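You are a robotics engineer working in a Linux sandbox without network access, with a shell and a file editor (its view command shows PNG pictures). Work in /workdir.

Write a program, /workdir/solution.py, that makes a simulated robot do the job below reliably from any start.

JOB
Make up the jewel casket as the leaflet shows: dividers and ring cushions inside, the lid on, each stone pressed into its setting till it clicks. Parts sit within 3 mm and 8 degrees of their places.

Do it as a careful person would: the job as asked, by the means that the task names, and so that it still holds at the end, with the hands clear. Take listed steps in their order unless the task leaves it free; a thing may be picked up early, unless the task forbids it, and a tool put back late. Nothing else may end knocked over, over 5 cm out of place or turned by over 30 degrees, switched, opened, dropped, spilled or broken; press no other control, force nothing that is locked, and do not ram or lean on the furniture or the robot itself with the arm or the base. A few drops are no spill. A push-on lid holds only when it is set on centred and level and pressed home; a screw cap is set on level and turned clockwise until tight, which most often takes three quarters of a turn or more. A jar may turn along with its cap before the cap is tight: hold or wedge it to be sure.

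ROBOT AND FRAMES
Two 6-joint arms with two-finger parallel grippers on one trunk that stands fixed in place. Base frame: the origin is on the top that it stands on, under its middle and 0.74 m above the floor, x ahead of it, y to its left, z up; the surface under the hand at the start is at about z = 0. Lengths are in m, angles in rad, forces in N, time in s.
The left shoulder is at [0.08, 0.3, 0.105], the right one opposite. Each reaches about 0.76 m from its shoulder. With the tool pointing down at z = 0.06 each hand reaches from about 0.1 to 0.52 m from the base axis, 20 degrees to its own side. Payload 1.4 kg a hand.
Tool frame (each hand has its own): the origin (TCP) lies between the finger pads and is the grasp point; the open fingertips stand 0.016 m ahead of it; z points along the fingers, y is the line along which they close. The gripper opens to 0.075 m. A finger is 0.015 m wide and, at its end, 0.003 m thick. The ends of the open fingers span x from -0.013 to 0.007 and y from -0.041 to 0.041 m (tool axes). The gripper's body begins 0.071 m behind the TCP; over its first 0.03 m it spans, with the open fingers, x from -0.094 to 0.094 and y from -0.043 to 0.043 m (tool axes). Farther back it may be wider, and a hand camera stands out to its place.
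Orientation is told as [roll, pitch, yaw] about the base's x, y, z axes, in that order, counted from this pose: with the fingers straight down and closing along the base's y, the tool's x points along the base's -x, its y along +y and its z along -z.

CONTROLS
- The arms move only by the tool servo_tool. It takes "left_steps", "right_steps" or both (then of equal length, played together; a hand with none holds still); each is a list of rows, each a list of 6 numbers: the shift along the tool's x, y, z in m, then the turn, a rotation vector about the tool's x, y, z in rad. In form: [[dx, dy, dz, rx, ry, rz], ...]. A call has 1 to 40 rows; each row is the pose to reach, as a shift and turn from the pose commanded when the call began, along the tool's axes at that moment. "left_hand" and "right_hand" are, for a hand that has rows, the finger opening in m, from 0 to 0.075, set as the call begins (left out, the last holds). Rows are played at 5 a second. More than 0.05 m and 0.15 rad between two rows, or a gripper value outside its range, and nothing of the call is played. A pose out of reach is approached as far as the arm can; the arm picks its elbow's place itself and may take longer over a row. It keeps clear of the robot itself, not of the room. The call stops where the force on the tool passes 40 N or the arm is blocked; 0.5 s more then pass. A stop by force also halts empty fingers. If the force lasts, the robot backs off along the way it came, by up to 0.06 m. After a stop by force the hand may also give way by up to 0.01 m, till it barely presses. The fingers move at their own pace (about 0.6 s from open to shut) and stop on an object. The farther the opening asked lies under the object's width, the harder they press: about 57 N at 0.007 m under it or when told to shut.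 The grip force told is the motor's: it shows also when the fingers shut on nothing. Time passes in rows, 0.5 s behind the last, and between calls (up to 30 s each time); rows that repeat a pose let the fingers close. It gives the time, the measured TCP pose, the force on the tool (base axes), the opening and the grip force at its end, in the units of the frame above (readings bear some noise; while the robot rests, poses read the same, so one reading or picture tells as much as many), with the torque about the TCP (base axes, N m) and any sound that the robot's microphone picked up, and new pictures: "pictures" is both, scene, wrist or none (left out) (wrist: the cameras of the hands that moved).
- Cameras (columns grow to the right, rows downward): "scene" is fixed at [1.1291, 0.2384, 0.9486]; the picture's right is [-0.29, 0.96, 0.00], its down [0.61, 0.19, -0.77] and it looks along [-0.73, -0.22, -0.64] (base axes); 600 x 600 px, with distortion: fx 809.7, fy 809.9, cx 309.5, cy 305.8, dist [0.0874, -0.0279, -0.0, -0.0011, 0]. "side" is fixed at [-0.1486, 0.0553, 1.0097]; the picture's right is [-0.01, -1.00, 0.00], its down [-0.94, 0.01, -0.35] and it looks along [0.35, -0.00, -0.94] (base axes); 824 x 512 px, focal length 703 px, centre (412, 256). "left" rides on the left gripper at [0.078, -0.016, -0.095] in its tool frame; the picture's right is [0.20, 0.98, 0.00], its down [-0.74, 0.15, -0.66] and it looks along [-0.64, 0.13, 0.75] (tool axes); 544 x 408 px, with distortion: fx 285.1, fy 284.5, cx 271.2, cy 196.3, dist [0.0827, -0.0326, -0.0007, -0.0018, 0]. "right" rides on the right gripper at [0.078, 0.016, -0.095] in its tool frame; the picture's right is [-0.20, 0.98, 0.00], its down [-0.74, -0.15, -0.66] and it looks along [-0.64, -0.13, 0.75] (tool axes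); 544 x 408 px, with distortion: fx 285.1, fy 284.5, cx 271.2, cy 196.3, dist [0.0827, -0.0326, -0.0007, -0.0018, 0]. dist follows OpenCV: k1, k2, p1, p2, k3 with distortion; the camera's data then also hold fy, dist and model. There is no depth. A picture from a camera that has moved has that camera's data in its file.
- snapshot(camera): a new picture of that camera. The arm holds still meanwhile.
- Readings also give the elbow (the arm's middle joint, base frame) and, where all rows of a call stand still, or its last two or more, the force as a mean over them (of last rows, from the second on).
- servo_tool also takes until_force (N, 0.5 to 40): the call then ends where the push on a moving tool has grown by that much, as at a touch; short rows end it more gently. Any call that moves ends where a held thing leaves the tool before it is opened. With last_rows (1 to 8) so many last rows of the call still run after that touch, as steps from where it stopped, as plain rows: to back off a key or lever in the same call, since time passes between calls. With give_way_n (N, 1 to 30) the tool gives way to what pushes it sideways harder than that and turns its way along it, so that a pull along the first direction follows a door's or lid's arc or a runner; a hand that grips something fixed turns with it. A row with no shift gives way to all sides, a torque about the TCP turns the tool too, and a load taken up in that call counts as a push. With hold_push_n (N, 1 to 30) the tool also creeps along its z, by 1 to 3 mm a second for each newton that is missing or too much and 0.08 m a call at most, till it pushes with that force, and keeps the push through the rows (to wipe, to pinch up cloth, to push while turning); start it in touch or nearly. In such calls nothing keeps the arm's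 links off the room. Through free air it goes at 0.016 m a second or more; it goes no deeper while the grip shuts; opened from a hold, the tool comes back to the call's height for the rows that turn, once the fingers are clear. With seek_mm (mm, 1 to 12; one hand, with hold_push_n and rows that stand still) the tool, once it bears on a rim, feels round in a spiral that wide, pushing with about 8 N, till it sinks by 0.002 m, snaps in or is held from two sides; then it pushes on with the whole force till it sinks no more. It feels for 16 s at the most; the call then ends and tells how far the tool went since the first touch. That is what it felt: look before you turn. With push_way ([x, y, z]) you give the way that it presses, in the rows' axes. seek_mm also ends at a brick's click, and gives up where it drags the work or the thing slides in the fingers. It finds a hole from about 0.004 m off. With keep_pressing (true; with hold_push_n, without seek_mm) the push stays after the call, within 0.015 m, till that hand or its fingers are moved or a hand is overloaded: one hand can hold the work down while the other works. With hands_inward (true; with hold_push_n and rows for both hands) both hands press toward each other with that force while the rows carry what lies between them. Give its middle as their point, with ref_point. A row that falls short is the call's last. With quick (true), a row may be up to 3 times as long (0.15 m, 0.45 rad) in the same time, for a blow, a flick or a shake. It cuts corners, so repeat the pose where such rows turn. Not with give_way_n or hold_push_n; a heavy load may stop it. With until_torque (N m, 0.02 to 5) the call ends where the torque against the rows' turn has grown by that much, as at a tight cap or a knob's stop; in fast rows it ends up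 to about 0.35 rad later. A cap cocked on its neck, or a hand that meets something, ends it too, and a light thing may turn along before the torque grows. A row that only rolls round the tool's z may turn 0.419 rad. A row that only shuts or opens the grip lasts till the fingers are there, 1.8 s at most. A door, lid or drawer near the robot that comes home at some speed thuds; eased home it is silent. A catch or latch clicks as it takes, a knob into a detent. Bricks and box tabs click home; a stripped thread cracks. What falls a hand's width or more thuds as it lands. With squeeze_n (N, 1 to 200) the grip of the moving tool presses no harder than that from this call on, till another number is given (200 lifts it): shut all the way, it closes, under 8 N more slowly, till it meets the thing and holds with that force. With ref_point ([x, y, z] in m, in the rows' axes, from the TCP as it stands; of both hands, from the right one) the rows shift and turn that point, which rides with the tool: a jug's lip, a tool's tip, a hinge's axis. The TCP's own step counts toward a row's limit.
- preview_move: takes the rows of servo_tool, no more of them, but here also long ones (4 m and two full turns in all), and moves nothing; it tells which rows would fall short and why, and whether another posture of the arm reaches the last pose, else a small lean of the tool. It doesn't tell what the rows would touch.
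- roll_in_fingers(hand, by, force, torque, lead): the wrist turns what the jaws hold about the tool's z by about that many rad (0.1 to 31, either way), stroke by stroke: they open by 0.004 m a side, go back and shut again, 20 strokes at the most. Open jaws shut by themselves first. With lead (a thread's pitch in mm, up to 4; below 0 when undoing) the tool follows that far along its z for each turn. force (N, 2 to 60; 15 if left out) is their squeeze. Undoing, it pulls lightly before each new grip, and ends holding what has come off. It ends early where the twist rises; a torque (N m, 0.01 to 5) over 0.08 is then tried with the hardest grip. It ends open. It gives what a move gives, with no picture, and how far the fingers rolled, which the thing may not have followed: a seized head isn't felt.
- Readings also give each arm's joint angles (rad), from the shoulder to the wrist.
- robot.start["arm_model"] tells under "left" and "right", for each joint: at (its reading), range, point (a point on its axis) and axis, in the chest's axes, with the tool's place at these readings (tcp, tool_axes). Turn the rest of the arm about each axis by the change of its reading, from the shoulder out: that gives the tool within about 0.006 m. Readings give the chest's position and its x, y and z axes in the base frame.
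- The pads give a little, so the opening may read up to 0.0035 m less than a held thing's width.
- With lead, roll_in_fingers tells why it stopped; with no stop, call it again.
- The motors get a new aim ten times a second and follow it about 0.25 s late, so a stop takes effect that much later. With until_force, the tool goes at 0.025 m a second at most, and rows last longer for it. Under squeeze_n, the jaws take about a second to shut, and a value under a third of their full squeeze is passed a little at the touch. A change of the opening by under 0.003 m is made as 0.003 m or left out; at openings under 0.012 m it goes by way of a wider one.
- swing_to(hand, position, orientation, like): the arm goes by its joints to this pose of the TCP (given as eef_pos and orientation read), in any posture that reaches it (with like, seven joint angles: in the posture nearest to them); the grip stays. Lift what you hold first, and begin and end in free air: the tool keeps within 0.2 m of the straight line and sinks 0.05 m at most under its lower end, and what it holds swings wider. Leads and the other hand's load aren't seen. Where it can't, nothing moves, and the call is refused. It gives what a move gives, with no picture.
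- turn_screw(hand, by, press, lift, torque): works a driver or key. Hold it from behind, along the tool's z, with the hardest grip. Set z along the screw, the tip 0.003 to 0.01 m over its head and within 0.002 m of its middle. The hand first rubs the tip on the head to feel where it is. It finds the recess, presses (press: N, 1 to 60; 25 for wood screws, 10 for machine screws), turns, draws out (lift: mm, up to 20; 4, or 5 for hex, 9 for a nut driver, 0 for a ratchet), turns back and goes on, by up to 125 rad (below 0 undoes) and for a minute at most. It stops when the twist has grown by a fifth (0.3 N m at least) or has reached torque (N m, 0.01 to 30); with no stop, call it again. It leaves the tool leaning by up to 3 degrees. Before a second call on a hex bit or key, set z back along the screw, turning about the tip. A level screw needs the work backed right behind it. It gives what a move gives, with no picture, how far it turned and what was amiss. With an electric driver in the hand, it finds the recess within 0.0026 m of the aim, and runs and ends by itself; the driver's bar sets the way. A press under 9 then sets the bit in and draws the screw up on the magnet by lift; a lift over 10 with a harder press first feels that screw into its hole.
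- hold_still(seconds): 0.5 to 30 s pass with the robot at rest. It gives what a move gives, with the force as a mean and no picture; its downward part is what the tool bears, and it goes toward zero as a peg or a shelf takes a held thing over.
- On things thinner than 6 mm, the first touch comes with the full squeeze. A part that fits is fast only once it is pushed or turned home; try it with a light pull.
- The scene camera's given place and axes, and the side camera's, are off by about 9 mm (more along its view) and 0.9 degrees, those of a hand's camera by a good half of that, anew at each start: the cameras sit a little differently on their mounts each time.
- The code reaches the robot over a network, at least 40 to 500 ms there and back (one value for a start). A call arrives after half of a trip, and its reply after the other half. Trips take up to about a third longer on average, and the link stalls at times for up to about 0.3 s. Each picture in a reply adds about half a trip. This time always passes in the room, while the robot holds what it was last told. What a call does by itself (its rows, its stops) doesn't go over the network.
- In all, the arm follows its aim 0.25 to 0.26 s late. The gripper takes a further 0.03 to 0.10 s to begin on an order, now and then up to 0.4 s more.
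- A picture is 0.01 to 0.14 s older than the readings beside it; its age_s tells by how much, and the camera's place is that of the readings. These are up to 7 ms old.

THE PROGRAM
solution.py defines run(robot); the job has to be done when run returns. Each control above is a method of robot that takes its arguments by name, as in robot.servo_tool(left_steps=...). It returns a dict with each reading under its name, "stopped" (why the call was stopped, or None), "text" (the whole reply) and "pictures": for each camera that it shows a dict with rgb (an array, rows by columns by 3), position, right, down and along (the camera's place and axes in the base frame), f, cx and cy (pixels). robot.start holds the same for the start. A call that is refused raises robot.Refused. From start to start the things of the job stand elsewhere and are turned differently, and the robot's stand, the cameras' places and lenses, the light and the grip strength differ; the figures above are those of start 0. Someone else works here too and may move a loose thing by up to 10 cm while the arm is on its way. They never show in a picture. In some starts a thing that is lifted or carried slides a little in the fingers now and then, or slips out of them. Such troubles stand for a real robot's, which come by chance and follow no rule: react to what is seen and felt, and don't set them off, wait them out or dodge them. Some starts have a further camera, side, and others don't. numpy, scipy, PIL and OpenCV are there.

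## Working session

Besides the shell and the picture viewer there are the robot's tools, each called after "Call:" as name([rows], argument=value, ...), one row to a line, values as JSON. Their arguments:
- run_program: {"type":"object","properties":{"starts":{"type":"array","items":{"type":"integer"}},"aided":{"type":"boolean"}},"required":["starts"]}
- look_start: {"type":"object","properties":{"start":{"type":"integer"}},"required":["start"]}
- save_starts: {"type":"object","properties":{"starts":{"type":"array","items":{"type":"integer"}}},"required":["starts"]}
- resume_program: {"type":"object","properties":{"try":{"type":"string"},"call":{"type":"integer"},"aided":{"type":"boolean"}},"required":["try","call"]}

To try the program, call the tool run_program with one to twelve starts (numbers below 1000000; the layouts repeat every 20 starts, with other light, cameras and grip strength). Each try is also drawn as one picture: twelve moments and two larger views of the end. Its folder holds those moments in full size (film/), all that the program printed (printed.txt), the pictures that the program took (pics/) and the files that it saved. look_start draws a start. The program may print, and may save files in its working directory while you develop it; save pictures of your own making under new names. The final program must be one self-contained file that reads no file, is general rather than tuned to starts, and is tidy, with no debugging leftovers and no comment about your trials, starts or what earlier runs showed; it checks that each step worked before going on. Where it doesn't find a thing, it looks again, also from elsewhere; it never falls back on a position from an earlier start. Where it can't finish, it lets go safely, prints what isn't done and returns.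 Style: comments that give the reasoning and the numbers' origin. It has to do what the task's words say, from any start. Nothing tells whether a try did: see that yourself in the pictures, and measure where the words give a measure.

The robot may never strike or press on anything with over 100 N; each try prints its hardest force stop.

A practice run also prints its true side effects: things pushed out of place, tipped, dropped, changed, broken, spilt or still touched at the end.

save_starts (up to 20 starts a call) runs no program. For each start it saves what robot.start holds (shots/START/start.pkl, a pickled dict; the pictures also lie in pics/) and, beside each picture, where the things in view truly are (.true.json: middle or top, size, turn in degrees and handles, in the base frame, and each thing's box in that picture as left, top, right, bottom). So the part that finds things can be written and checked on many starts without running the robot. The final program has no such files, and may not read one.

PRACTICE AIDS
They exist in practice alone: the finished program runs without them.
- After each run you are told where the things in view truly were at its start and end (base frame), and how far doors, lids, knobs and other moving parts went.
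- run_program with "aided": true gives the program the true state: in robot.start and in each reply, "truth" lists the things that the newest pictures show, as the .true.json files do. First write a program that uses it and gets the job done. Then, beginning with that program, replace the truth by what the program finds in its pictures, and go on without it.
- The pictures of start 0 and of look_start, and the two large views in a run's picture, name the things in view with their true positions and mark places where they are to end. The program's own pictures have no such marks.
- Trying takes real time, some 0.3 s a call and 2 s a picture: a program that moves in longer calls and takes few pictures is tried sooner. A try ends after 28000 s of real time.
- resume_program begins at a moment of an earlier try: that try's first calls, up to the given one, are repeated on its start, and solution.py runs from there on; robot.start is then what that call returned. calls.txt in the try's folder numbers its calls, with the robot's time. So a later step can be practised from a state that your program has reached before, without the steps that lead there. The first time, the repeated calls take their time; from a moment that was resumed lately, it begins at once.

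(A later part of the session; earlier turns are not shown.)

```bash
cd /workdir && cat src/10_shapes* src/20_vision*
```

```text
"""Makes up the jewel casket in the leaflet's order, guided by the two hand cameras.

The arms' readings are some degrees and millimetres off, while the parts fit to about half a
millimetre. So every picture is matched against the outlines of the bench, which calibrates
the arm that took it, and every part is steered by where it is seen to be.

All places are in the bench frame: its origin lies on the table under the middle of the
casket's wooden frame, x runs across the mat toward the leaflet, y along the mat toward the
dividers, z up. Poses are 4 x 4 matrices; a twist is a shift followed by a rotation vector.
"""
import collections
import copy
import itertools

import cv2
import numpy as np
from scipy.spatial.transform import Rotation

MM = 0.001
DEG = np.pi / 180
UP = np.array([0.0, 0.0, 1.0])


# ---------------------------------------------------------------- poses

def pose(position=(0, 0, 0), turn=(0, 0, 0)):
    """The pose with this position and rotation vector. Like the functions that follow, it also
    takes whole arrays of them."""
    position, turn = np.broadcast_arrays(np.asarray(position, float), np.asarray(turn, float))
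    matrix = np.zeros(turn.shape[:-1] + (4, 4))
    turns = Rotation.from_rotvec(turn.reshape(-1, 3).copy()).as_matrix()
    matrix[..., :3, :3] = turns.reshape(turn.shape + (3,))
    matrix[..., :3, 3], matrix[..., 3, 3] = position, 1
    return matrix


def from_twist(twist):
    return pose(twist[..., :3], twist[..., 3:])


def to_twist(matrix):
    shift = matrix[..., :3, 3]
    turn = Rotation.from_matrix(matrix[..., :3, :3].reshape(-1, 3, 3)).as_rotvec()
    return np.concatenate([shift, turn.reshape(shift.shape)], -1)


inverse = np.linalg.inv


def apply(matrix, points):
    shift = matrix[..., :3, 3] if np.ndim(points) == 1 else matrix[..., None, :3, 3]
    return np.asarray(points, float) @ matrix[..., :3, :3].swapaxes(-1, -2) + shift


def flat(x, y, z=0.0, yaw=0.0):
    """A level pose."""
    return pose((x, y, z), np.multiply.outer(yaw, UP))


def raised(matrix, height):
    return pose(np.multiply.outer(height, UP)) @ matrix


def yaw_of(matrix):
    return np.arctan2(matrix[..., 1, 0] - matrix[..., 0, 1], matrix[..., 0, 0] + matrix[..., 1, 1])


def level(place, height):
    return flat(*place[:2, 3], height, yaw_of(place))


def tilt_of(matrix):
    return np.arccos(np.clip(matrix[..., 2, 2], -1, 1))


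def angle_between(first, second):
    trace = (first[..., :3, :3] * second[..., :3, :3]).sum((-1, -2))
    return np.arccos(np.clip((trace - 1) / 2, -1, 1))


def length(vector):
    return np.linalg.norm(vector, axis=-1)


def unit(vector):
    return vector / (length(vector)[..., None] + 1e-12)


def distance_to_segment(points, start, end):
    way = end - start
    share = np.clip(((points - start) * way).sum(-1) / ((way * way).sum(-1) + 1e-12), 0, 1)
    return length(points - start - share[..., None] * way)


def spread(shift, turn):
    """The covariance of a twist from its standard deviations (numbers or triples)."""
    return np.diag(np.r_[np.broadcast_to(shift, 3), np.broadcast_to(turn, 3)] ** 2)


def carry_twist(matrix):
    """The 6 x 6 map of a small twist about a pose's own axes to one about its parent's."""
    turn, (x, y, z) = matrix[:3, :3], matrix[:3, 3]
    lever = np.array([[0, -z, y], [z, 0, -x], [-y, x, 0]])
    return np.block([[turn, lever @ turn], [np.zeros((3, 3)), turn]])


# ---------------------------------------------------------------- shapes
# Things are described as convex solids, given by their corners. The sizes (written in mm)
# are those of the kit and of the gripper, measured by triangulation from the hand cameras.

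def block(x0, x1, y0, y1, z0, z1):
    return np.array(list(itertools.product((x0, x1), (y0, y1), (z0, z1))), float) * MM


def oval(a, b, count=32):
    angle = np.arange(count) * 2 * np.pi / count
    return np.c_[a * np.cos(angle), b * np.sin(angle)]


def cut_square(half, cut):
    return np.array([[sx * (half - cut * k), sy * (half - cut * (1 - k))]
                     for sx in (-1, 1) for sy in (-1, 1) for k in (0, 1)])


def stack(*layers):
    """A solid through several outlines, each given with its height."""
    return np.vstack([np.c_[xy, np.full(len(xy), z)] for xy, z in layers]) * MM


def cabochon(a, b):
    """A stone with a straight girdle under a low dome."""
    layers = (1, 0), (1, 9.6), (0.9, 10.9), (0.7, 12.2), (0.4, 13.3), (0.1, 14)
    return stack(*[(oval(a * scale, b * scale, 20), z) for scale, z in layers])


def rounded_block(a, b, height, radius):
    eighth = unit(np.array(list(itertools.product((0, 1, 2), repeat=3)))[1:])
    corner = np.array([a, b, height / 2]) - radius + eighth * radius
    return np.vstack([corner * signs + UP * height / 2
                      for signs in itertools.product((-1, 1), repeat=3)]) * MM


class Solid:
    """A convex solid, the colour cue that marks its outline, and how far off it can be seen."""

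    def __init__(self, corners, cue, sight=0.35, fine=False):
        self.corners, self.cue, self.sight = corners, cue, sight
        self.fine = fine  # so thin that a wide search would take its neighbour for it


MAT_TOP = 12 * MM
MAT_HALF = np.array([124.5, 309.0]) * MM
MAT_COLOUR = np.array([72.0, 80.0, 74.0])
LEAFLET_HALF, LEAFLET_LENGTH, LEAFLET_LEAN = 0.21, 0.297, 26.5 * DEG  # an A3 sheet on an easel
RIM_TOP = 46 * MM
MAT = Solid(block(-124.8, 123.8, -309.3, 309.3, 11.99, 12), 'mat', sight=0.45)
FRAME = Solid(block(-58.2, 58.2, -80.3, 80.3, 12, 21.3), 'wood')
OPENING = Solid(block(-43.5, 43.5, -65.6, 65.6, 45.19, 45.2), 'lining')
RIBS = [Solid(corners, 'rib', sight=0.22, fine=True)
        for wall in (-1, 1) for side in (-1, 1) for corners in (
            block(side * 2, side * 4.5, wall * 63.8, wall * 61, 16, 37.7),
            block(wall * 41.7, wall * 38.9, -22 + side * 2, -22 + side * 4.5, 16, 37.7),
            block(wall * 41.7, wall * 38.9, 22 + side * 2, 22 + side * 4.5, 16, 37.7))]

# The finger as three cross-sections along the tool's z. Each has the corners front inside,
# front outside, rear inside and rear outside, as (x, distance from the pad's face).
FINGER_SECTIONS = [
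    (13.4, [(6.9, -0.1), (6.9, 2.9), (-4.5, -0.1), (-4.5, 0.9)]),
    (-6.6, [(7.0, 0.4), (5.3, 6.8), (-21.9, 0.15), (-21.9, 1.15)]),
    (-42.0, [(7.0, 2.8), (7.3, 18.7), (-55.7, 3.1), (-55.7, 4.1)]),
    (-66.0, [(8.0, 4.0), (8.0, 24.0), (-92.0, 4.0), (-92.0, 22.0)]),
]
FINGER_COLOUR = np.array([35.0, 32.0, 28.5])  # where the mat has the colour above
FINGERTIP = 14.5 * MM  # ahead of the TCP, found by touching the mat
HAND_BODY = np.array(  # the gripper's body, then the wrist behind it
    list(itertools.product(np.linspace(-94, 12, 8), np.linspace(-43, 43, 7), (-71, -105)))
    + list(itertools.product(np.linspace(-90, 0, 4), (-45, 0, 45), (-140, -180, -220)))) * MM
HAND_CAMERA = np.array(  # its housing and stalk, as counted from the lens
    list(itertools.product((0, 17, 35), (-18, 0, 18), (0, -19, -38)))
    + list(itertools.product((-25, -50), (-18, 18), (-15, -35)))) * MM
HAND_FACE = block(-94, 0, -60, 60, -72, -66)  # the part of the gripper's body that the camera sees


def finger_solids(gap):
    """Both fingers in the tool frame, each as three solids from the tip back."""
    rings = [np.array([(x, y, z) for x, y in ring]) * MM + (0, gap / 2, 0)
             for z, ring in FINGER_SECTIONS]
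    return [Solid(np.vstack(pair) * (1, side, 1), 'finger')
            for pair in zip(rings, rings[1:]) for side in (-1, 1)]


def hand_points(gap):
    """Points all over the hand, closest together at the fingertips, for finding collisions."""
    rings = np.array([[(x, y, z) for x, y in ring] for z, ring in FINGER_SECTIONS]) * MM
    rings[0, :, 2] = FINGERTIP
    points = []
    for level in (0, 0.15, 0.3, 0.5, 0.75, 1, 1.2, 1.45, 1.7, 2, 2.5, 3):
        k = min(int(level), 2)
        ring = rings[k] + (rings[k + 1] - rings[k]) * (level - k)
        points += [ring[:2] + (ring[2:] - ring[:2]) * share for share in np.linspace(0, 1, 5)]
    finger = np.vstack(points) + (0, gap / 2, 0)
    return np.vstack([finger, finger * (1, -1, 1), HAND_BODY])


class Obstacle:
    """An upright prism with half sizes (a, b) between two heights; round if b is None."""

    def __init__(self, place, a, b, bottom, top):
        self.into = inverse(place @ pose((0, 0, (bottom + top) / 2)))
        self.half, self.radius = ((0, 0), a) if b is None else ((a, b), 0)
        self.half_height = (top - bottom) / 2
        self.top = apply(place, (0, 0, top))[2]

    def distance(self, points):
        local = np.abs(apply(self.into, points))
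        x, y = local[..., 0] - self.half[0], local[..., 1] - self.half[1]
        aside = corner_distance(x, y) - self.radius
        return corner_distance(aside, local[..., 2] - self.half_height)

    def hides(self, points, eye, margin=-0.2 * MM):
        """Which points lie behind it, taken as a box and grown by the margin."""
        half = np.r_[np.add(self.half, self.radius), self.half_height] + margin
        start = apply(self.into, points)
        ray = apply(self.into, eye) - start + 1e-12
        low, high = (-half - start) / ray, (half - start) / ray
        enter, leave = np.minimum(low, high).max(-1), np.maximum(low, high).min(-1)
        return (leave > np.maximum(enter, 0)) & (enter < 1)


def box(place, a, b, bottom, top):
    """An obstacle with its sizes in mm."""
    return Obstacle(place, a * MM, b and b * MM, bottom * MM, top * MM)


def four_walls(place, a, b, thickness, top):
    """A hollow box that stands on the mat, with its outer half sizes in mm."""
    half = thickness / 2
    return [box(place @ flat(side * x * MM, side * y * MM), u, v, 12, top)
            for side in (-1, 1) for x, y, u, v in ((a - half, 0, half, b), (0, b - half, a, half))]


CASKET_BOX = box(np.eye(4), 47, 69, 12, 46)
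FRAME_BOX = box(np.eye(4), 58.2, 80.3, 12, 21.3)
FRAME_BARS = four_walls(np.eye(4), 58.2, 80.3, 11.2, 21.3)
MAT_BOX = box(np.eye(4), 124.5, 309.3, 0, 12)
TABLE_BOX = box(np.eye(4), 330, 600, -50, 0)


def corner_distance(x, y):
    """The signed distance from the quarter plane where both x and y are negative."""
    return np.hypot(np.maximum(x, 0), np.maximum(y, 0)) + np.minimum(np.maximum(x, y), 0)


def clearance(places, points, obstacles, enough=0.03):
    """For each pose, how near the points that it carries come to any obstacle."""
    places = np.reshape(places, (-1, 4, 4))
    room = np.full(len(places), enough)
    # Taken in small clusters, most points are ruled out by the distance of their middle.
    cells = np.unique(np.floor(points / 0.045), axis=0, return_inverse=True)[1].ravel()
    clusters = [points[cells == cell] for cell in range(cells.max() + 1)]
    middles = apply(places, [cluster.mean(0) for cluster in clusters])
    radii = np.array([length(cluster - cluster.mean(0)).max() for cluster in clusters])
    for obstacle in obstacles:
        near = obstacle.distance(middles) - radii < room[:, None]
        for k in np.flatnonzero(near.any(0)):
            close = near[:, k]
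            distance = obstacle.distance(apply(places[close], clusters[k])).min(1)
            room[close] = np.minimum(room[close], distance)
    return room


# ---------------------------------------------------------------- pictures

def log_ratio(rgb, first, second):
    """Colour ratios do not change with shade. The 6 keeps the grain of dark pixels small."""
    return np.log((rgb[..., first] + 6) / (rgb[..., second] + 6))


def redness(rgb):
    return log_ratio(rgb, 0, 1)


def blueness(rgb):
    return log_ratio(rgb, 2, 1)


def is_mat(rgb):
    return (redness(rgb) < 0.02) & (redness(rgb) > -0.3) & (np.abs(blueness(rgb) + 0.06) < 0.2)


# For each cue: a measure that drops from inside an outline to outside, the least drop that
# counts as an edge, and a test of the colours found inside and outside.
CUES = {
    'mat': (lambda c: -redness(c), 0.1, lambda i, o: is_mat(i) & (redness(o) > 0.1)),
    'wood': (redness, 0.1, lambda i, o: is_mat(o) & (redness(i) > 0.1)),
    'lining': (lambda c: -c[..., 0] / 100, 0.15, lambda i, o: blueness(i) > 0.1),
    'rib': (lambda c: log_ratio(c, 0, 2), 0.12, lambda i, o: blueness(o) > 0.05),
    'finger': (lambda c: -np.log(c.mean(-1) + 6), 0.2, lambda i, o: i.mean(-1) < 130),
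    'gold': (lambda c: -blueness(c) + redness(c) / 2, 0.1, lambda i, o: blueness(i) < -0.1),
    'divider': (lambda c: log_ratio(c, 0, 2), 0.15, lambda i, o: redness(i) > 0.15),
}


class View:
    """A picture from a hand's camera, with its lens and its pose in the bench frame."""

    def __init__(self, picture, gain):
        self.rgb = picture['rgb'].astype(np.float32) * gain.astype(np.float32)
        self.focal = np.array([picture['f'], picture.get('fy', picture['f'])])
        self.centre = np.array([picture['cx'], picture['cy']])
        self.dist = np.asarray(picture.get('dist', np.zeros(5)), float)
        self.camera = np.eye(4)
        self.blocked = np.zeros(self.rgb.shape[:2], np.uint8)
        self.blobs = {}  # by colour, filled when first asked for

    @property
    def eye(self):
        return self.camera[:3, 3]

    def project(self, points):
        """Pixels of points, by OpenCV's lens model. Points far outside the view stay outside."""
        local = (np.asarray(points, float) - self.eye) @ self.camera[:3, :3]
        xy = local[..., :2] / np.maximum(local[..., 2:], 1e-3)
        x, y = xy[..., 0], xy[..., 1]
        k1, k2, p1, p2 = self.dist[:4]
        r2 = np.minimum(x * x + y * y, 2.0)
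        radial = 1 + k1 * r2 + k2 * r2 * r2
        near = r2 < 2.0
        bent = np.stack([x * radial + near * (2 * p1 * x * y + p2 * (r2 + 2 * x * x)),
                         y * radial + near * (2 * p2 * x * y + p1 * (r2 + 2 * y * y))], -1)
        return np.clip(bent * self.focal + self.centre, -5000, 5000)

    def rays(self, pixels):
        """The directions in which the pixels look."""
        bent = ((np.asarray(pixels, float) - self.centre) / self.focal).reshape(-1, 1, 2)
        xy = cv2.undistortPoints(bent, np.eye(3), self.dist)[:, 0]
        return unit(np.c_[xy, np.ones(len(xy))] @ self.camera[:3, :3].T)

    def shows(self, pixels, border=4):
        """Which pixels lie in the picture and clear of the hand and of what it holds."""
        rows, columns = self.blocked.shape
        u, v = np.round(pixels[..., 0]).astype(int), np.round(pixels[..., 1]).astype(int)
        inside = (u >= border) & (u < columns - border) & (v >= border) & (v < rows - border)
        return inside & (self.blocked[np.clip(v, 0, rows - 1), np.clip(u, 0, columns - 1)] == 0)

    def without(self, shapes, margin=4):
        """The same view with some convex shapes blocked out, and a margin of pixels round them."""
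        other = copy.copy(self)
        other.blocked, other.blobs = self.blocked.copy(), {}
        for corners in shapes:
            hull = cv2.convexHull(np.round(self.project(corners)).astype(np.int32))
            cv2.fillConvexPoly(other.blocked, hull, 1)
            cv2.polylines(other.blocked, [hull], True, 1, 2 * margin)
        return other

    def sample(self, pixels):
        return cv2.remap(self.rgb, pixels.astype(np.float32), None, cv2.INTER_LINEAR,
                         borderMode=cv2.BORDER_REPLICATE)

    def plan(self, height, centre, half, step):
        """The picture laid on a level plane: colours, where they are valid, and their places."""
        xs, ys = (centre[k] + np.arange(-half[k], half[k], step) for k in (0, 1))
        points = np.stack([*np.meshgrid(xs, ys, indexing='ij'),
                           np.full((len(xs), len(ys)), height)], -1)
        pixels = self.project(points)
        return self.sample(pixels), self.shows(pixels), points


def outline(corners, eye, spacing):
    """Points along the outline of a convex solid, a given angle apart as seen from the eye,
    and the outline's direction at each."""
    rays = corners - eye
    axis = unit(rays.mean(0))
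    if (unit(rays) @ axis).min() < 0.2:  # a wide flat solid right under the eye
        axis = -UP
    across = unit(np.cross(axis, (0.36, 0.48, 0.8)))
    depth = np.maximum(rays @ axis, 1e-3)
    image = np.c_[rays @ across, rays @ np.cross(axis, across)] / depth[:, None]
    order = cv2.convexHull((image * 1000).astype(np.float32), returnPoints=False)[:, 0]
    start = corners[order]
    edge = np.roll(start, -1, 0) - start
    angle = np.linalg.norm(edge, axis=1) / np.linalg.norm(start + edge / 2 - eye, axis=1)
    travelled = np.r_[0, np.cumsum(angle)]
    marks = np.arange(spacing / 2, travelled[-1], spacing)
    k = np.searchsorted(travelled, marks) - 1
    return start[k] + edge[k] * ((marks - travelled[k]) / angle[k])[:, None], unit(edge[k])


def find_edges(view, cue, pixels, normals, reach):
    """How far along each normal the cue's edge lies, in pixels, and where one was found."""
    measure, least, plausible = CUES[cue]
    steps = np.arange(-reach - 3, reach + 3.01, 0.5)
    line = pixels[:, None] + normals[:, None] * steps[:, None]
    along = normals[:, None, ::-1] * (1, -1)
    colours = sum(view.sample(line + along * k) for k in (-1, 0, 1)) / 3
    kernel = np.array([[1, 2, 2, 1, 0, -1, -2, -2, -1]]) / 6
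    drop = cv2.filter2D(measure(colours).astype(np.float32), -1, kernel)[:, 6:-6]
    steps = steps[6:-6]
    best = (drop * (1 - 0.4 * (steps / (reach + 1)) ** 2)).argmax(1)
    index = np.arange(len(pixels))
    window = colours[index[:, None], best[:, None] + np.arange(13)]
    inner, outer = window[:, 1:4].mean(1), window[:, -4:-1].mean(1)
    # Blur mixes colours linearly, so the exact place is where their difference changes fastest.
    # Most of the common brightness is left out of it, since shadows lie along many edges.
    common = unit(unit(inner) + unit(outer))
    contrast = inner - outer - 0.7 * common * ((inner - outer) * common).sum(1, keepdims=True)
    slope = np.maximum(-np.diff((window * contrast[:, None]).sum(2)), 0) ** 2
    slope *= np.hanning(14)[1:-1]
    offset = steps[best] + slope @ (np.arange(12) - 5.5) / 2 / (slope.sum(1) + 1e-9)
    found = (drop[index, best] > least) & (best > 0) & (best < len(steps) - 1)
    return offset, found & plausible(inner, outer)


def match_outline(view, solids, place, reach, hidden=None):
    """Matches the outlines of solids at a place. Gives the model's points, the pixels and normals
    of the edges found for them, and how many points were looked for."""
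    eye = apply(inverse(place), view.eye)
    found, sought = [], 0
    for solid in solids:
        if solid.fine and reach > 4:
            continue
        size = np.ptp(solid.corners, axis=0).max()
        points, ways = outline(solid.corners, eye, (2.5 if size < 0.05 else 5) / view.focal[0])
        pixels = view.project(apply(place, points))
        keep = view.shows(pixels) & (np.linalg.norm(points - eye, axis=1) < solid.sight)
        if hidden is not None and keep.any():
            keep &= ~hidden(points, eye, solid)
        if not keep.any():
            continue
        points, ways, pixels = points[keep], ways[keep], pixels[keep]
        normals = unit(view.project(apply(place, points + ways * 1e-4)) - pixels)[:, ::-1] * (1, -1)
        inward = view.project(apply(place, points + (solid.corners.mean(0) - points) * 1e-3))
        normals *= -np.sign(((inward - pixels) * normals).sum(1, keepdims=True))
        offset, good = find_edges(view, solid.cue, pixels, normals, reach)
        good &= view.shows(pixels + normals * offset[:, None])
        found.append((points[good], (pixels + normals * offset[:, None])[good], normals[good]))
        sought += len(points)
    if not found:
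        return np.zeros((0, 3)), np.zeros((0, 2)), np.zeros((0, 2)), 0
    return (*(np.concatenate(column) for column in zip(*found)), sought)


class Fit:
    """The pose that lays the outlines of some solids on the edges in one or more views.

    The guess counts as a measurement with the given covariance. The search narrows from round
    to round (reaches, in pixels). With slack, each view may be off by about that distance.
    Results: place; information, what the edges alone tell of it; count, the number of points
    within a pixel of their edge; share, their part of all points looked for.
    """

    EDGE_NOISE = 0.8  # pixels; thrice the scatter, since neighbouring points err alike

    def __init__(self, views, solids, guess, covariance, reaches, hidden=None, slack=0.0):
        size = 6 + 3 * len(views)
        prior = np.eye(size) / max(slack, 1e-6) ** 2
        prior[:6, :6] = np.linalg.inv(covariance)
        self.place, shifts = guess, np.zeros((len(views), 3))
        for reach in reaches:
            matches = [match_outline(view, solids, pose(shift) @ self.place, reach, hidden)
                       for view, shift in zip(views, shifts)]
            for _ in range(3):
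                normal, gradient, errors = np.zeros((size, size)), np.zeros(size), []
                for k, (view, match) in enumerate(zip(views, matches)):
                    error, slope = self._linearise(view, pose(shifts[k]) @ self.place, *match[:3])
                    rows = np.zeros((len(error), size))
                    rows[:, :6] = slope
                    rows[:, 6 + 3 * k:9 + 3 * k] = slope[:, :3] @ self.place[:3, :3].T
                    weight = 1 / (1 + (error / (reach / 3)) ** 2) ** 2 / self.EDGE_NOISE ** 2
                    normal += rows.T @ (rows * weight[:, None])
                    gradient += rows.T @ (weight * error)
                    errors.append(error)
                state = np.r_[to_twist(inverse(guess) @ self.place), shifts.ravel()]
                step = -np.linalg.solve(normal + prior, gradient + prior @ state)
                self.place = self.place @ from_twist(step[:6])
                shifts = shifts + step[6:].reshape(-1, 3)
        errors = np.abs(np.concatenate(errors))
        self.shifts = shifts
        self.information = normal[:6, :6]
        self.covariance = np.linalg.inv(normal + prior)[:6, :6]
        self.sought = sum(match[3] for match in matches)
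        self.count = int((errors < 1).sum())
        self.share = self.count / max(self.sought, 1)
        self.quality = np.exp(-(errors / 0.7) ** 2).sum() / max(self.sought, 1)

    @staticmethod
    def _linearise(view, place, points, pixels, normals):
        """Each point's distance from its edge, and how that changes with a twist of the place."""
        world = apply(place, points)
        at = view.project(world)
        pull = np.stack([((view.project(world + 1e-5 * axis) - at) * normals).sum(1) / 1e-5
                         for axis in place[:3, :3].T], 1)
        return ((at - pixels) * normals).sum(1), np.c_[pull, np.cross(points, pull)]


def hidden_on_bench(points, eye, solid):
    """The casket hides what lies behind it; its ribs show only through its opening."""
    if solid.cue == 'rib':
        share = (RIM_TOP - points[:, 2:]) / (eye[2] - points[:, 2:])
        return (np.abs(points + (eye - points) * share)[:, :2] > (41 * MM, 63 * MM)).any(1)
    if solid.corners[:, 2].max() > RIM_TOP - 1.5 * MM:
        return np.zeros(len(points), bool)
    return CASKET_BOX.hides(points, eye)


def hidden_on_fingers(points, eye, solid):
    """Only the fingers' long edges and tips are outlines, not the joints between the solids."""
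    joints = np.array([z for z, _ in FINGER_SECTIONS[1:]]) * MM
    return (np.abs(points[:, 2:] - joints) < 1.5 * MM).any(1) | (points[:, 2] < -40 * MM)


def best_pattern_match(field, valid, pattern_at, yaws):
    """Slides turned patterns over a plan. Gives the best sum, its cell and its yaw."""
    field = np.where(valid, field, 0).astype(np.float32)
    best = (-np.inf, None, None)
    for yaw in yaws:
        score = cv2.filter2D(field, -1, pattern_at(yaw), borderType=cv2.BORDER_CONSTANT)
        cell = np.unravel_index(score.argmax(), score.shape)
        best = max(best, (float(score[cell]), cell, yaw), key=lambda entry: entry[0])
    return best


def turned_grid(half, step, yaw):
    """The cells of a square pattern, in the axes of a thing turned by yaw."""
    ticks = np.arange(-round(half / step), round(half / step) + 1) * step
    x, y = np.meshgrid(ticks, ticks, indexing='ij')
    return x * np.cos(yaw) + y * np.sin(yaw), y * np.cos(yaw) - x * np.sin(yaw)


def is_lining(rgb):
    return (blueness(rgb) > 0.22) & (redness(rgb) < 0.05) & (redness(rgb) > -0.45)


def spot_casket(view, centre):
    """Where the blue inside of the casket lies in a view: its pose and the share of it seen."""
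    step = 3 * MM
    colours, valid, points = view.plan(RIM_TOP, centre, (0.25, 0.45), step)

    def pattern(yaw):
        x, y = turned_grid(0.095, step, yaw)
        distance = np.maximum(np.abs(x) - 43 * MM, np.abs(y) - 65 * MM)
        return np.where(distance < 0, 1, np.where(distance < 15 * MM, -1, 0)).astype(np.float32)

    score, cell, yaw = best_pattern_match(is_lining(colours) - 0.3, valid, pattern,
                                          np.arange(-32, 33, 4) * DEG)
    x, y = turned_grid(0.095, step, yaw)
    inside = ((np.abs(x) < 43 * MM) & (np.abs(y) < 65 * MM)).astype(np.float32)
    blue = cv2.filter2D((is_lining(colours) & valid).astype(np.float32), -1, inside / inside.sum())
    return flat(*points[cell][:2], 0, yaw), blue[cell]


def spot_leaflet(views):
    """The pose of the leaflet's foot: a line of its width with wood before it and paper behind."""
    step, wood = 2 * MM, 0
    for view in views:
        colours, valid, points = view.plan(0, (0.19, 0), (0.07, 0.42), step)
        valid &= (length(points - view.eye) < 0.5) & ~CASKET_BOX.hides(points, view.eye)
        wood = wood + valid * np.clip((log_ratio(colours, 0, 2) - 0.28) / 0.12, -1, 1)

    def pattern(yaw):
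        x, y = turned_grid(0.235, step, yaw)
        paper = (x > 0) & (np.abs(y) < LEAFLET_HALF)
        return (np.where(paper, -1, 1) * (np.abs(x) < 8 * MM)).astype(np.float32)

    _, cell, yaw = best_pattern_match(wood, True, pattern, np.arange(-15, 15.1, 1) * DEG)
    return flat(*points[cell][:2], 0, yaw)
```

```bash
cd /workdir && cat src/25_blobs* src/30_model*
```

```text
# ---------------------------------------------------------------- stones and cushions in pictures

# For each colour: its typical redness and blueness once the picture is balanced on the mat, the
# mix of the two that sets it off best from both mat and table, and a loose test that also takes in
# the sides that mirror the table or are pale with sheen.
COLOURS = {
    'turquoise': ((-0.8, 0.0), (-1, 0), lambda red, blue: (red < -0.25) & (blue < 0.25)),
    'lapis': ((-0.25, 0.75), (-1, 3), lambda red, blue: blue > 0.08 + np.maximum(-red, 0) / 2),
    'amethyst': ((0.38, 0.6), (2, 3), lambda red, blue: (blue > 0.08) & (red > 0)),
    'carnelian': ((0.76, -0.62), (5, -4), lambda red, blue: (red > 0.6) & (blue < -0.2)),
    'cushion': ((0.7, 0.05), (1, 1),
                lambda red, blue: (red + blue > 0.17) & (red > 0.12) & (np.abs(blue + 0.06) < 0.32)),
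}


def chroma(rgb):
    return np.stack([redness(rgb), blueness(rgb)], -1)


def colour_cue(mix):
    return lambda c: chroma(c) @ unit(np.array(mix)), 0.08, lambda inner, outer: True


CUES.update({name: colour_cue(mix) for name, (_, mix, _) in COLOURS.items()})


class Blob:
    """A patch of one colour, kept as the planes through the eye that touch it all round.
    The convex thing behind the patch touches each of these planes too."""

    WAYS = oval(1, 1, 36)

    def __init__(self, view, colour, pixels, vivid):
        self.view, self.eye = view, view.eye
        self.vivid = vivid  # whether its colour leaves no doubt; glare can bleach it
        # The outermost pixels in each direction are moved onto the exact edge.
        lead = pixels @ self.WAYS.T
        weight = np.exp(2 * (lead - lead.max(0)))
        rim = weight.T @ pixels / weight.sum(0)[:, None]
        rim += self.WAYS * (lead.max(0) - (rim * self.WAYS).sum(1))[:, None]
        offset, found = find_edges(view, colour, rim, self.WAYS, 2.5)
        rim += self.WAYS * np.where(found, offset, 0)[:, None]
        rays = view.rays(rim)
        self.ray = unit(rays.mean(0))
        self.radius = length(rays - self.ray).mean()  # as an angle
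        normals = unit(np.cross(rays, view.rays(rim + self.WAYS[:, ::-1] * (1, -1))))
        normals *= np.sign(((rays - self.ray) * normals).sum(1, keepdims=True))
        clear = found & view.shows(rim[:, None] + oval(1.5, 1.5, 4), 2).all(1)
        self.rays, self.normals = rays[clear], normals[clear]

    def before(self, obstacles, middle):
        """The blob without the planes where its patch ends at something that stands before it."""
        points = self.eye + self.rays * length(middle - self.eye)
        clear = np.ones(len(points), bool)
        for obstacle in obstacles:
            if obstacle.top > middle[2]:
                clear &= ~obstacle.hides(points, self.eye, 1.5 * MM)
        other = copy.copy(self)
        other.rays, other.normals = self.rays[clear], self.normals[clear]
        return other

    def at_height(self, height):
        return self.eye + self.ray * (height - self.eye[2]) / self.ray[2]

    def miss(self, point):
        """How far the patch's middle lies beside a point."""
        return length(np.cross(point - self.eye, self.ray))

    @property
    def whole(self):
        return len(self.normals) / len(self.WAYS)


def find_blobs(view, colour):
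    if colour in view.blobs:
        return view.blobs[colour]
    typical, _, test = COLOURS[colour]
    tints = chroma(cv2.GaussianBlur(view.rgb, (0, 0), 0.7))
    mask = (test(tints[..., 0], tints[..., 1]) & (view.blocked == 0)).astype(np.uint8)
    square = np.ones((3, 3), np.uint8)
    mask = cv2.morphologyEx(mask, cv2.MORPH_OPEN, square)
    count, labels = cv2.connectedComponents(cv2.dilate(mask, square))  # bridges the cushion's slit
    labels *= mask
    blobs = view.blobs[colour] = []
    for label in np.flatnonzero(np.bincount(labels.ravel(), minlength=count)[1:] >= 30) + 1:
        pixels = np.argwhere(labels == label)
        vivid = length(np.median(tints[tuple(pixels.T)], axis=0) - typical) < 0.38
        blobs.append(Blob(view, colour, pixels[:, ::-1].astype(float), vivid))
    return blobs


def crossing(blobs, near):
    """The point that best lies behind the middles of all blobs; along a single one, near decides."""
    across = np.array([np.eye(3) - np.outer(blob.ray, blob.ray) for blob in blobs])
    pull = sum(part @ (blob.eye - near) for part, blob in zip(across, blobs))
    return near + np.linalg.solve(across.sum(0) + 0.01 * np.eye(3), pull)


def fit_blobs(corners, blobs, guesses, covariance, floors=None):
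    """Moves a convex shape from each guess until it touches the planes of some blobs.

    Each guess also counts as a measurement, with the covariance of a shift of the shape's middle
    and of a turn about it, both along the bench's axes.
    Each patch may be swollen or shrunk by blur, and each view but the last, which is the one that
    the arm steers by, shifted by about 0.7 mm. Given the heights of some floors, the shape's
    lowest corner is drawn to the nearest one.
    Gives the poses and their costs (robust sums of squared errors, in standard deviations).
    """
    normals = np.vstack([blob.normals for blob in blobs])
    eyes = np.vstack([np.tile(blob.eye, (len(blob.normals), 1)) for blob in blobs])
    owner = np.repeat(np.eye(len(blobs)), [len(blob.normals) for blob in blobs], axis=0)
    pixel = np.linalg.norm(guesses[0][:3, 3] - eyes, axis=1) / 285
    nuisance = np.hstack([owner[:, :-1] * column[:, None] * 0.7 * MM for column in normals.T]
                         + [owner * pixel[:, None] / 3])
    # Glossy rims mirror what is behind them, so patches come out small: by half a pixel on top,
    # and by more, and less evenly, on the underside.
    under = np.clip(0.3 - 2 * normals[:, 2], 0, 1)
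    noise = (0.5 + 0.7 * under) * pixel
    heights = (normals * eyes).sum(1) + (0.5 + 0.6 * under) * pixel
    if floors is not None:  # one more plane, which no view's errors affect
        normals, noise, heights = np.vstack([normals, -UP]), np.r_[noise, 0.4 * MM], np.r_[heights, 0]
        nuisance = np.vstack([nuisance, np.zeros(nuisance.shape[1])])
    prior = np.eye(6 + nuisance.shape[1])
    prior[:6, :6] = np.linalg.inv(covariance)
    guesses = np.array(guesses)
    state, middle = np.zeros((len(guesses), len(prior))), corners.mean(0)
    for width in (8, 6, 4, 3, 2, 2, 2, 2, 2):
        places = pose(turn=state[:, 3:6]) @ guesses
        middles = apply(guesses, middle) + state[:, :3]
        places[:, :3, 3] += middles - apply(places, middle)
        arms = (corners - middle) @ places[:, :3, :3].swapaxes(1, 2)
        lead = normals @ arms.swapaxes(1, 2)
        # A softened maximum, so that the touching point glides along faces and does not jump.
        touch = np.exp((lead - lead.max(2, keepdims=True)) / (0.15 * MM))
        touch = touch @ arms / touch.sum(2, keepdims=True)
        error = lead.max(2) + middles @ normals.T - heights + state[:, 6:] @ nuisance.T
        if floors is not None:
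            gaps = error[:, -1:] + floors
            error[:, -1] = np.take_along_axis(gaps, np.abs(gaps).argmin(1)[:, None], 1)[:, 0]
        slope = np.concatenate([np.broadcast_to(normals, touch.shape), np.cross(touch, normals),
                                np.broadcast_to(nuisance, (len(state), *nuisance.shape))], 2)
        ratio = (error / noise / width) ** 2
        costs = width ** 2 * np.log1p(ratio).sum(1) + ((state @ prior) * state).sum(1)
        pull = (slope / (noise ** 2 * (1 + ratio))[..., None]).transpose(0, 2, 1)
        state -= np.linalg.solve(pull @ slope + prior,
                                 pull @ error[..., None] + (state @ prior)[..., None])[..., 0]
    return places, costs


# ---------------------------------------------------------------- the arm's model

JOINTS = [0, 1, 3, 4, 5, 6]  # the readings list seven; the third does not exist on this arm
TOOL_DOWN = np.diag([-1.0, 1.0, -1.0])  # the tool's axes at roll, pitch and yaw 0


def tool_pose(position, yaw=0.0, pitch=0.0, roll=0.0):
    matrix = pose(position)
    matrix[:3, :3] = Rotation.from_euler('xyz', (roll, pitch, yaw)).as_matrix() @ TOOL_DOWN
    return matrix


class Chain:
    """An arm's nominal kinematics in the base frame, from robot.start['arm_model']."""

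    def __init__(self, model, chest):
        self.axes = unit(np.array(model['axis'], float)[JOINTS])
        self.points = np.array(model['point'], float)[JOINTS] + chest
        self.zero = np.array(model['at'], float)[JOINTS]
        self.limits = np.array(model['range'], float)[JOINTS]
        self.tool = pose(np.array(model['tcp']) + chest)
        self.tool[:3, :3] = Rotation.from_matrix(np.array(model['tool_axes']).T).as_matrix()

    def forward(self, angles):
        """The tool's pose, and each joint's axis and a point on it."""
        turns = pose(self.points, (angles - self.zero)[..., None] * self.axes) @ pose(-self.points)
        for k in range(1, 6):
            turns[..., k, :, :] = turns[..., k - 1, :, :] @ turns[..., k, :, :]
        axes = (turns[..., :3, :3] @ self.axes[..., None])[..., 0]
        points = (turns[..., :3, :3] @ self.points[..., None])[..., 0] + turns[..., :3, 3]
        return turns[..., 5, :, :] @ self.tool, axes, points

    def jacobian(self, angles):
        """The tool's pose, and how its shift and turn in the base frame follow each joint."""
        tool, axes, points = self.forward(angles)
        shifts = np.cross(axes, tool[..., None, :3, 3] - points)
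        return tool, np.concatenate([shifts, axes], -1).swapaxes(-1, -2)

    def solve(self, targets, seed=None):
        """Joint angles for tool poses, elbow up and whatever the limits, and which were found."""
        shape, targets = targets.shape[:-2], targets.reshape(-1, 4, 4)
        angles = self._seed(targets) if seed is None else np.tile(seed, (len(targets), 1))
        unsolved = np.arange(len(targets))
        for _ in range(20):
            tool, slope = self.jacobian(angles[unsolved])
            error = to_twist(targets[unsolved] @ inverse(tool))
            error[:, :3] = targets[unsolved, :3, 3] - tool[:, :3, 3]
            back = slope.swapaxes(1, 2)
            step = np.linalg.solve(back @ slope + 1e-5 * np.eye(6), back @ error[..., None])[..., 0]
            angles[unsolved] += step / np.maximum(np.abs(step).max(1, keepdims=True) / 0.4, 1)
            unsolved = unsolved[np.abs(error).max(1) > 1e-4]
            if not len(unsolved):
                break
        found = ~np.isin(np.arange(len(targets)), unsolved)
        return angles.reshape(shape + (6,)), found.reshape(shape)

    def _seed(self, targets):
        """A half-bent arm that points at the wrist's place, with the hand rolled to suit."""
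        wrist = apply(targets, (-0.044, 0, -0.2)) - self.points[0]
        bearing = np.arctan2(wrist[:, 1], wrist[:, 0])
        roll = (yaw_of(targets[:, :3, :3] @ TOOL_DOWN) - bearing + np.pi) % (2 * np.pi) - np.pi
        angles = np.tile([0, 0.3, 1.6, 1.2, np.pi / 2, 0], (len(targets), 1))
        angles[:, 0] = bearing * np.sign(self.axes[0, 2])
        angles[:, 5] = roll * np.sign(self.axes[5, 2])
        return angles

    def margin(self, angles):
        return np.minimum(angles - self.limits[:, 0], self.limits[:, 1] - angles).min(-1)

    def room(self, angles, skin, lens):
        """How far some points of the hand and its camera stay from the arm's own base plate,
        shoulder and upper arm. The robot ends a move where they would meet; the sizes are fitted
        to where preview_move says so, within about 6 mm."""
        tool, _, points = self.forward(angles)
        plate = self.points[0] * (1, 1, 0) + np.array([(0, -78, 22), (0, 78, 22)]) * MM
        shoulder, elbow = points[..., 1:2, :], points[..., 2:3, :]
        hand = apply(tool, np.vstack([skin, lens + np.array([4, 0, -15]) * MM]))
        thickness = np.r_[np.zeros(len(skin)), 19 * MM]
        return np.min([(distance_to_segment(hand, start, end) - thickness).min(-1) - radius * MM
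                       for start, end, radius in ((*plate, 45), (shoulder, shoulder, 50),
                                                  (shoulder, elbow, 34))], 0)

    def load(self, angles):
        """The torque of the arm's own weight about each joint, from rough link masses in kg."""
        tool, axes, points = self.forward(angles)
        shoulder, elbow, pitch, yaw, roll = np.moveaxis(points, -2, 0)[1:]
        masses = [(1.15, (shoulder + elbow) / 2), (0.7, (elbow + pitch) / 2), (0.45, yaw),
                  (0.37, roll), (0.75, apply(tool, (-0.035, 0, -0.1)))]
        torque = np.zeros(np.shape(angles))
        for link, (mass, middle) in enumerate(masses, start=2):
            moment = np.cross(middle[..., None, :] - points[..., :link, :], -9.81 * mass * UP)
            torque[..., :link] += (axes[..., :link, :] * moment).sum(-1)
        return torque


class Calibration:
    """A Kalman filter for where the hand truly is, given the joint readings.

    Its 28 states are errors of: the arm's base (a twist), the joints' zeros, the hand on its
    flange (a twist), the stiffness of four joints, and what else holds only near the present
    posture. The spreads and the two tables below come from fitting these states to views of
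    the bench; they leave about 0.4 mm and 0.1 degrees.
    """

    BASE, ZEROS, FLANGE, FLEX, LOCAL = (slice(0, 6), slice(6, 12), slice(12, 18), slice(18, 22),
                                        slice(22, 28))
    FLEX_PER_NM = np.array([0, 0.07, 0.06, 0.48, 0.28, 0]) * DEG
    BACKLASH = np.array([0.1, 0.02, 0.01, 0.02, 0.05, 0.06]) * DEG
    LOCAL_SPREAD = np.array([0.08, 0.06, 0.08, 0.12, 0.12, 0.15]) * DEG

    def __init__(self, chain):
        self.chain = chain
        self.base = np.eye(4)
        self.state = np.zeros(28)
        self.covariance = np.diag(np.r_[
            np.array([30, 30, 5]) * MM, np.array([0.3, 0.7, 6]) * DEG,
            np.array([0.6, 0.9, 0.9, 2.5, 2.0, 2.2]) * DEG,
            np.array([0.6, 0.8, 1.0]) * MM, np.full(3, 0.3 * DEG),
            np.array([0.04, 0.1, 0.2, 0.25]) * DEG, self.LOCAL_SPREAD] ** 2)
        self.sense = np.zeros(6)  # the side of its backlash that each joint last drove on

    def travel(self, change):
        """The further the joints have turned, the less of the local errors still holds."""
        self.sense = np.clip(self.sense + change / 0.003, -1, 1)
        keep = np.ones(28)
        keep[self.LOCAL] = np.exp(-np.linalg.norm(change) / 0.8 - 0.01)
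        self.state *= keep
        self.covariance *= np.outer(keep, keep)
        self.covariance[self.LOCAL, self.LOCAL] += np.diag(
            (1 - keep[self.LOCAL] ** 2) * self.LOCAL_SPREAD ** 2)

    def _joint_errors(self, angles):
        flex = self.FLEX_PER_NM + np.r_[0, self.state[self.FLEX], 0]
        return (self.state[self.ZEROS] + self.state[self.LOCAL] - self.BACKLASH * self.sense
                + flex * self.chain.load(angles))

    def ends(self):
        return self.base @ from_twist(self.state[self.BASE]), from_twist(self.state[self.FLANGE])

    def tool(self, angles):
        """The true pose of the tool in the bench frame at these readings."""
        base, flange = self.ends()
        return base @ self.chain.forward(angles + self._joint_errors(angles))[0] @ flange

    def angles_for(self, targets, seed=None):
        """The readings at which the tool truly has these poses, and how far the joints then are
        from their ends (-1 for a pose that is too far away)."""
        base, flange = self.ends()
        angles, found = self.chain.solve(inverse(base) @ targets @ inverse(flange), seed)
        angles = angles - self._joint_errors(angles - self.state[self.ZEROS])
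        return angles, np.where(found, self.chain.margin(angles), -1.0)

    def _slope(self, angles):
        """How each state moves the hand, as a twist in the bench frame."""
        base, _ = self.ends()
        tool, axes, points = self.chain.forward(angles + self._joint_errors(angles))
        joints = carry_twist(base) @ np.r_[np.cross(points, axes).T, axes.T]
        return np.hstack([carry_twist(base), joints, carry_twist(base @ tool),
                          (joints * self.chain.load(angles))[:, 1:5], joints])

    def doubt(self, angles):
        """The covariance of the hand's pose, as a twist in the bench frame."""
        slope = self._slope(angles)
        return slope @ self.covariance @ slope.T

    def correct(self, angles, fit):
        """Takes in a fit of the bench that was made with the doubt above as its covariance.

        Where the bench seems shifted one way, the hand is off the other way. The fit has
        already weighed the picture against the prediction, so its result is passed on to the
        states in full.
        """
        slope = self._slope(angles)
        doubt = slope @ self.covariance @ slope.T
        gain = self.covariance @ slope.T @ np.linalg.inv(doubt)
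        self.state -= gain @ to_twist(fit.place)
        self.covariance -= gain @ (doubt - fit.covariance) @ gain.T
```

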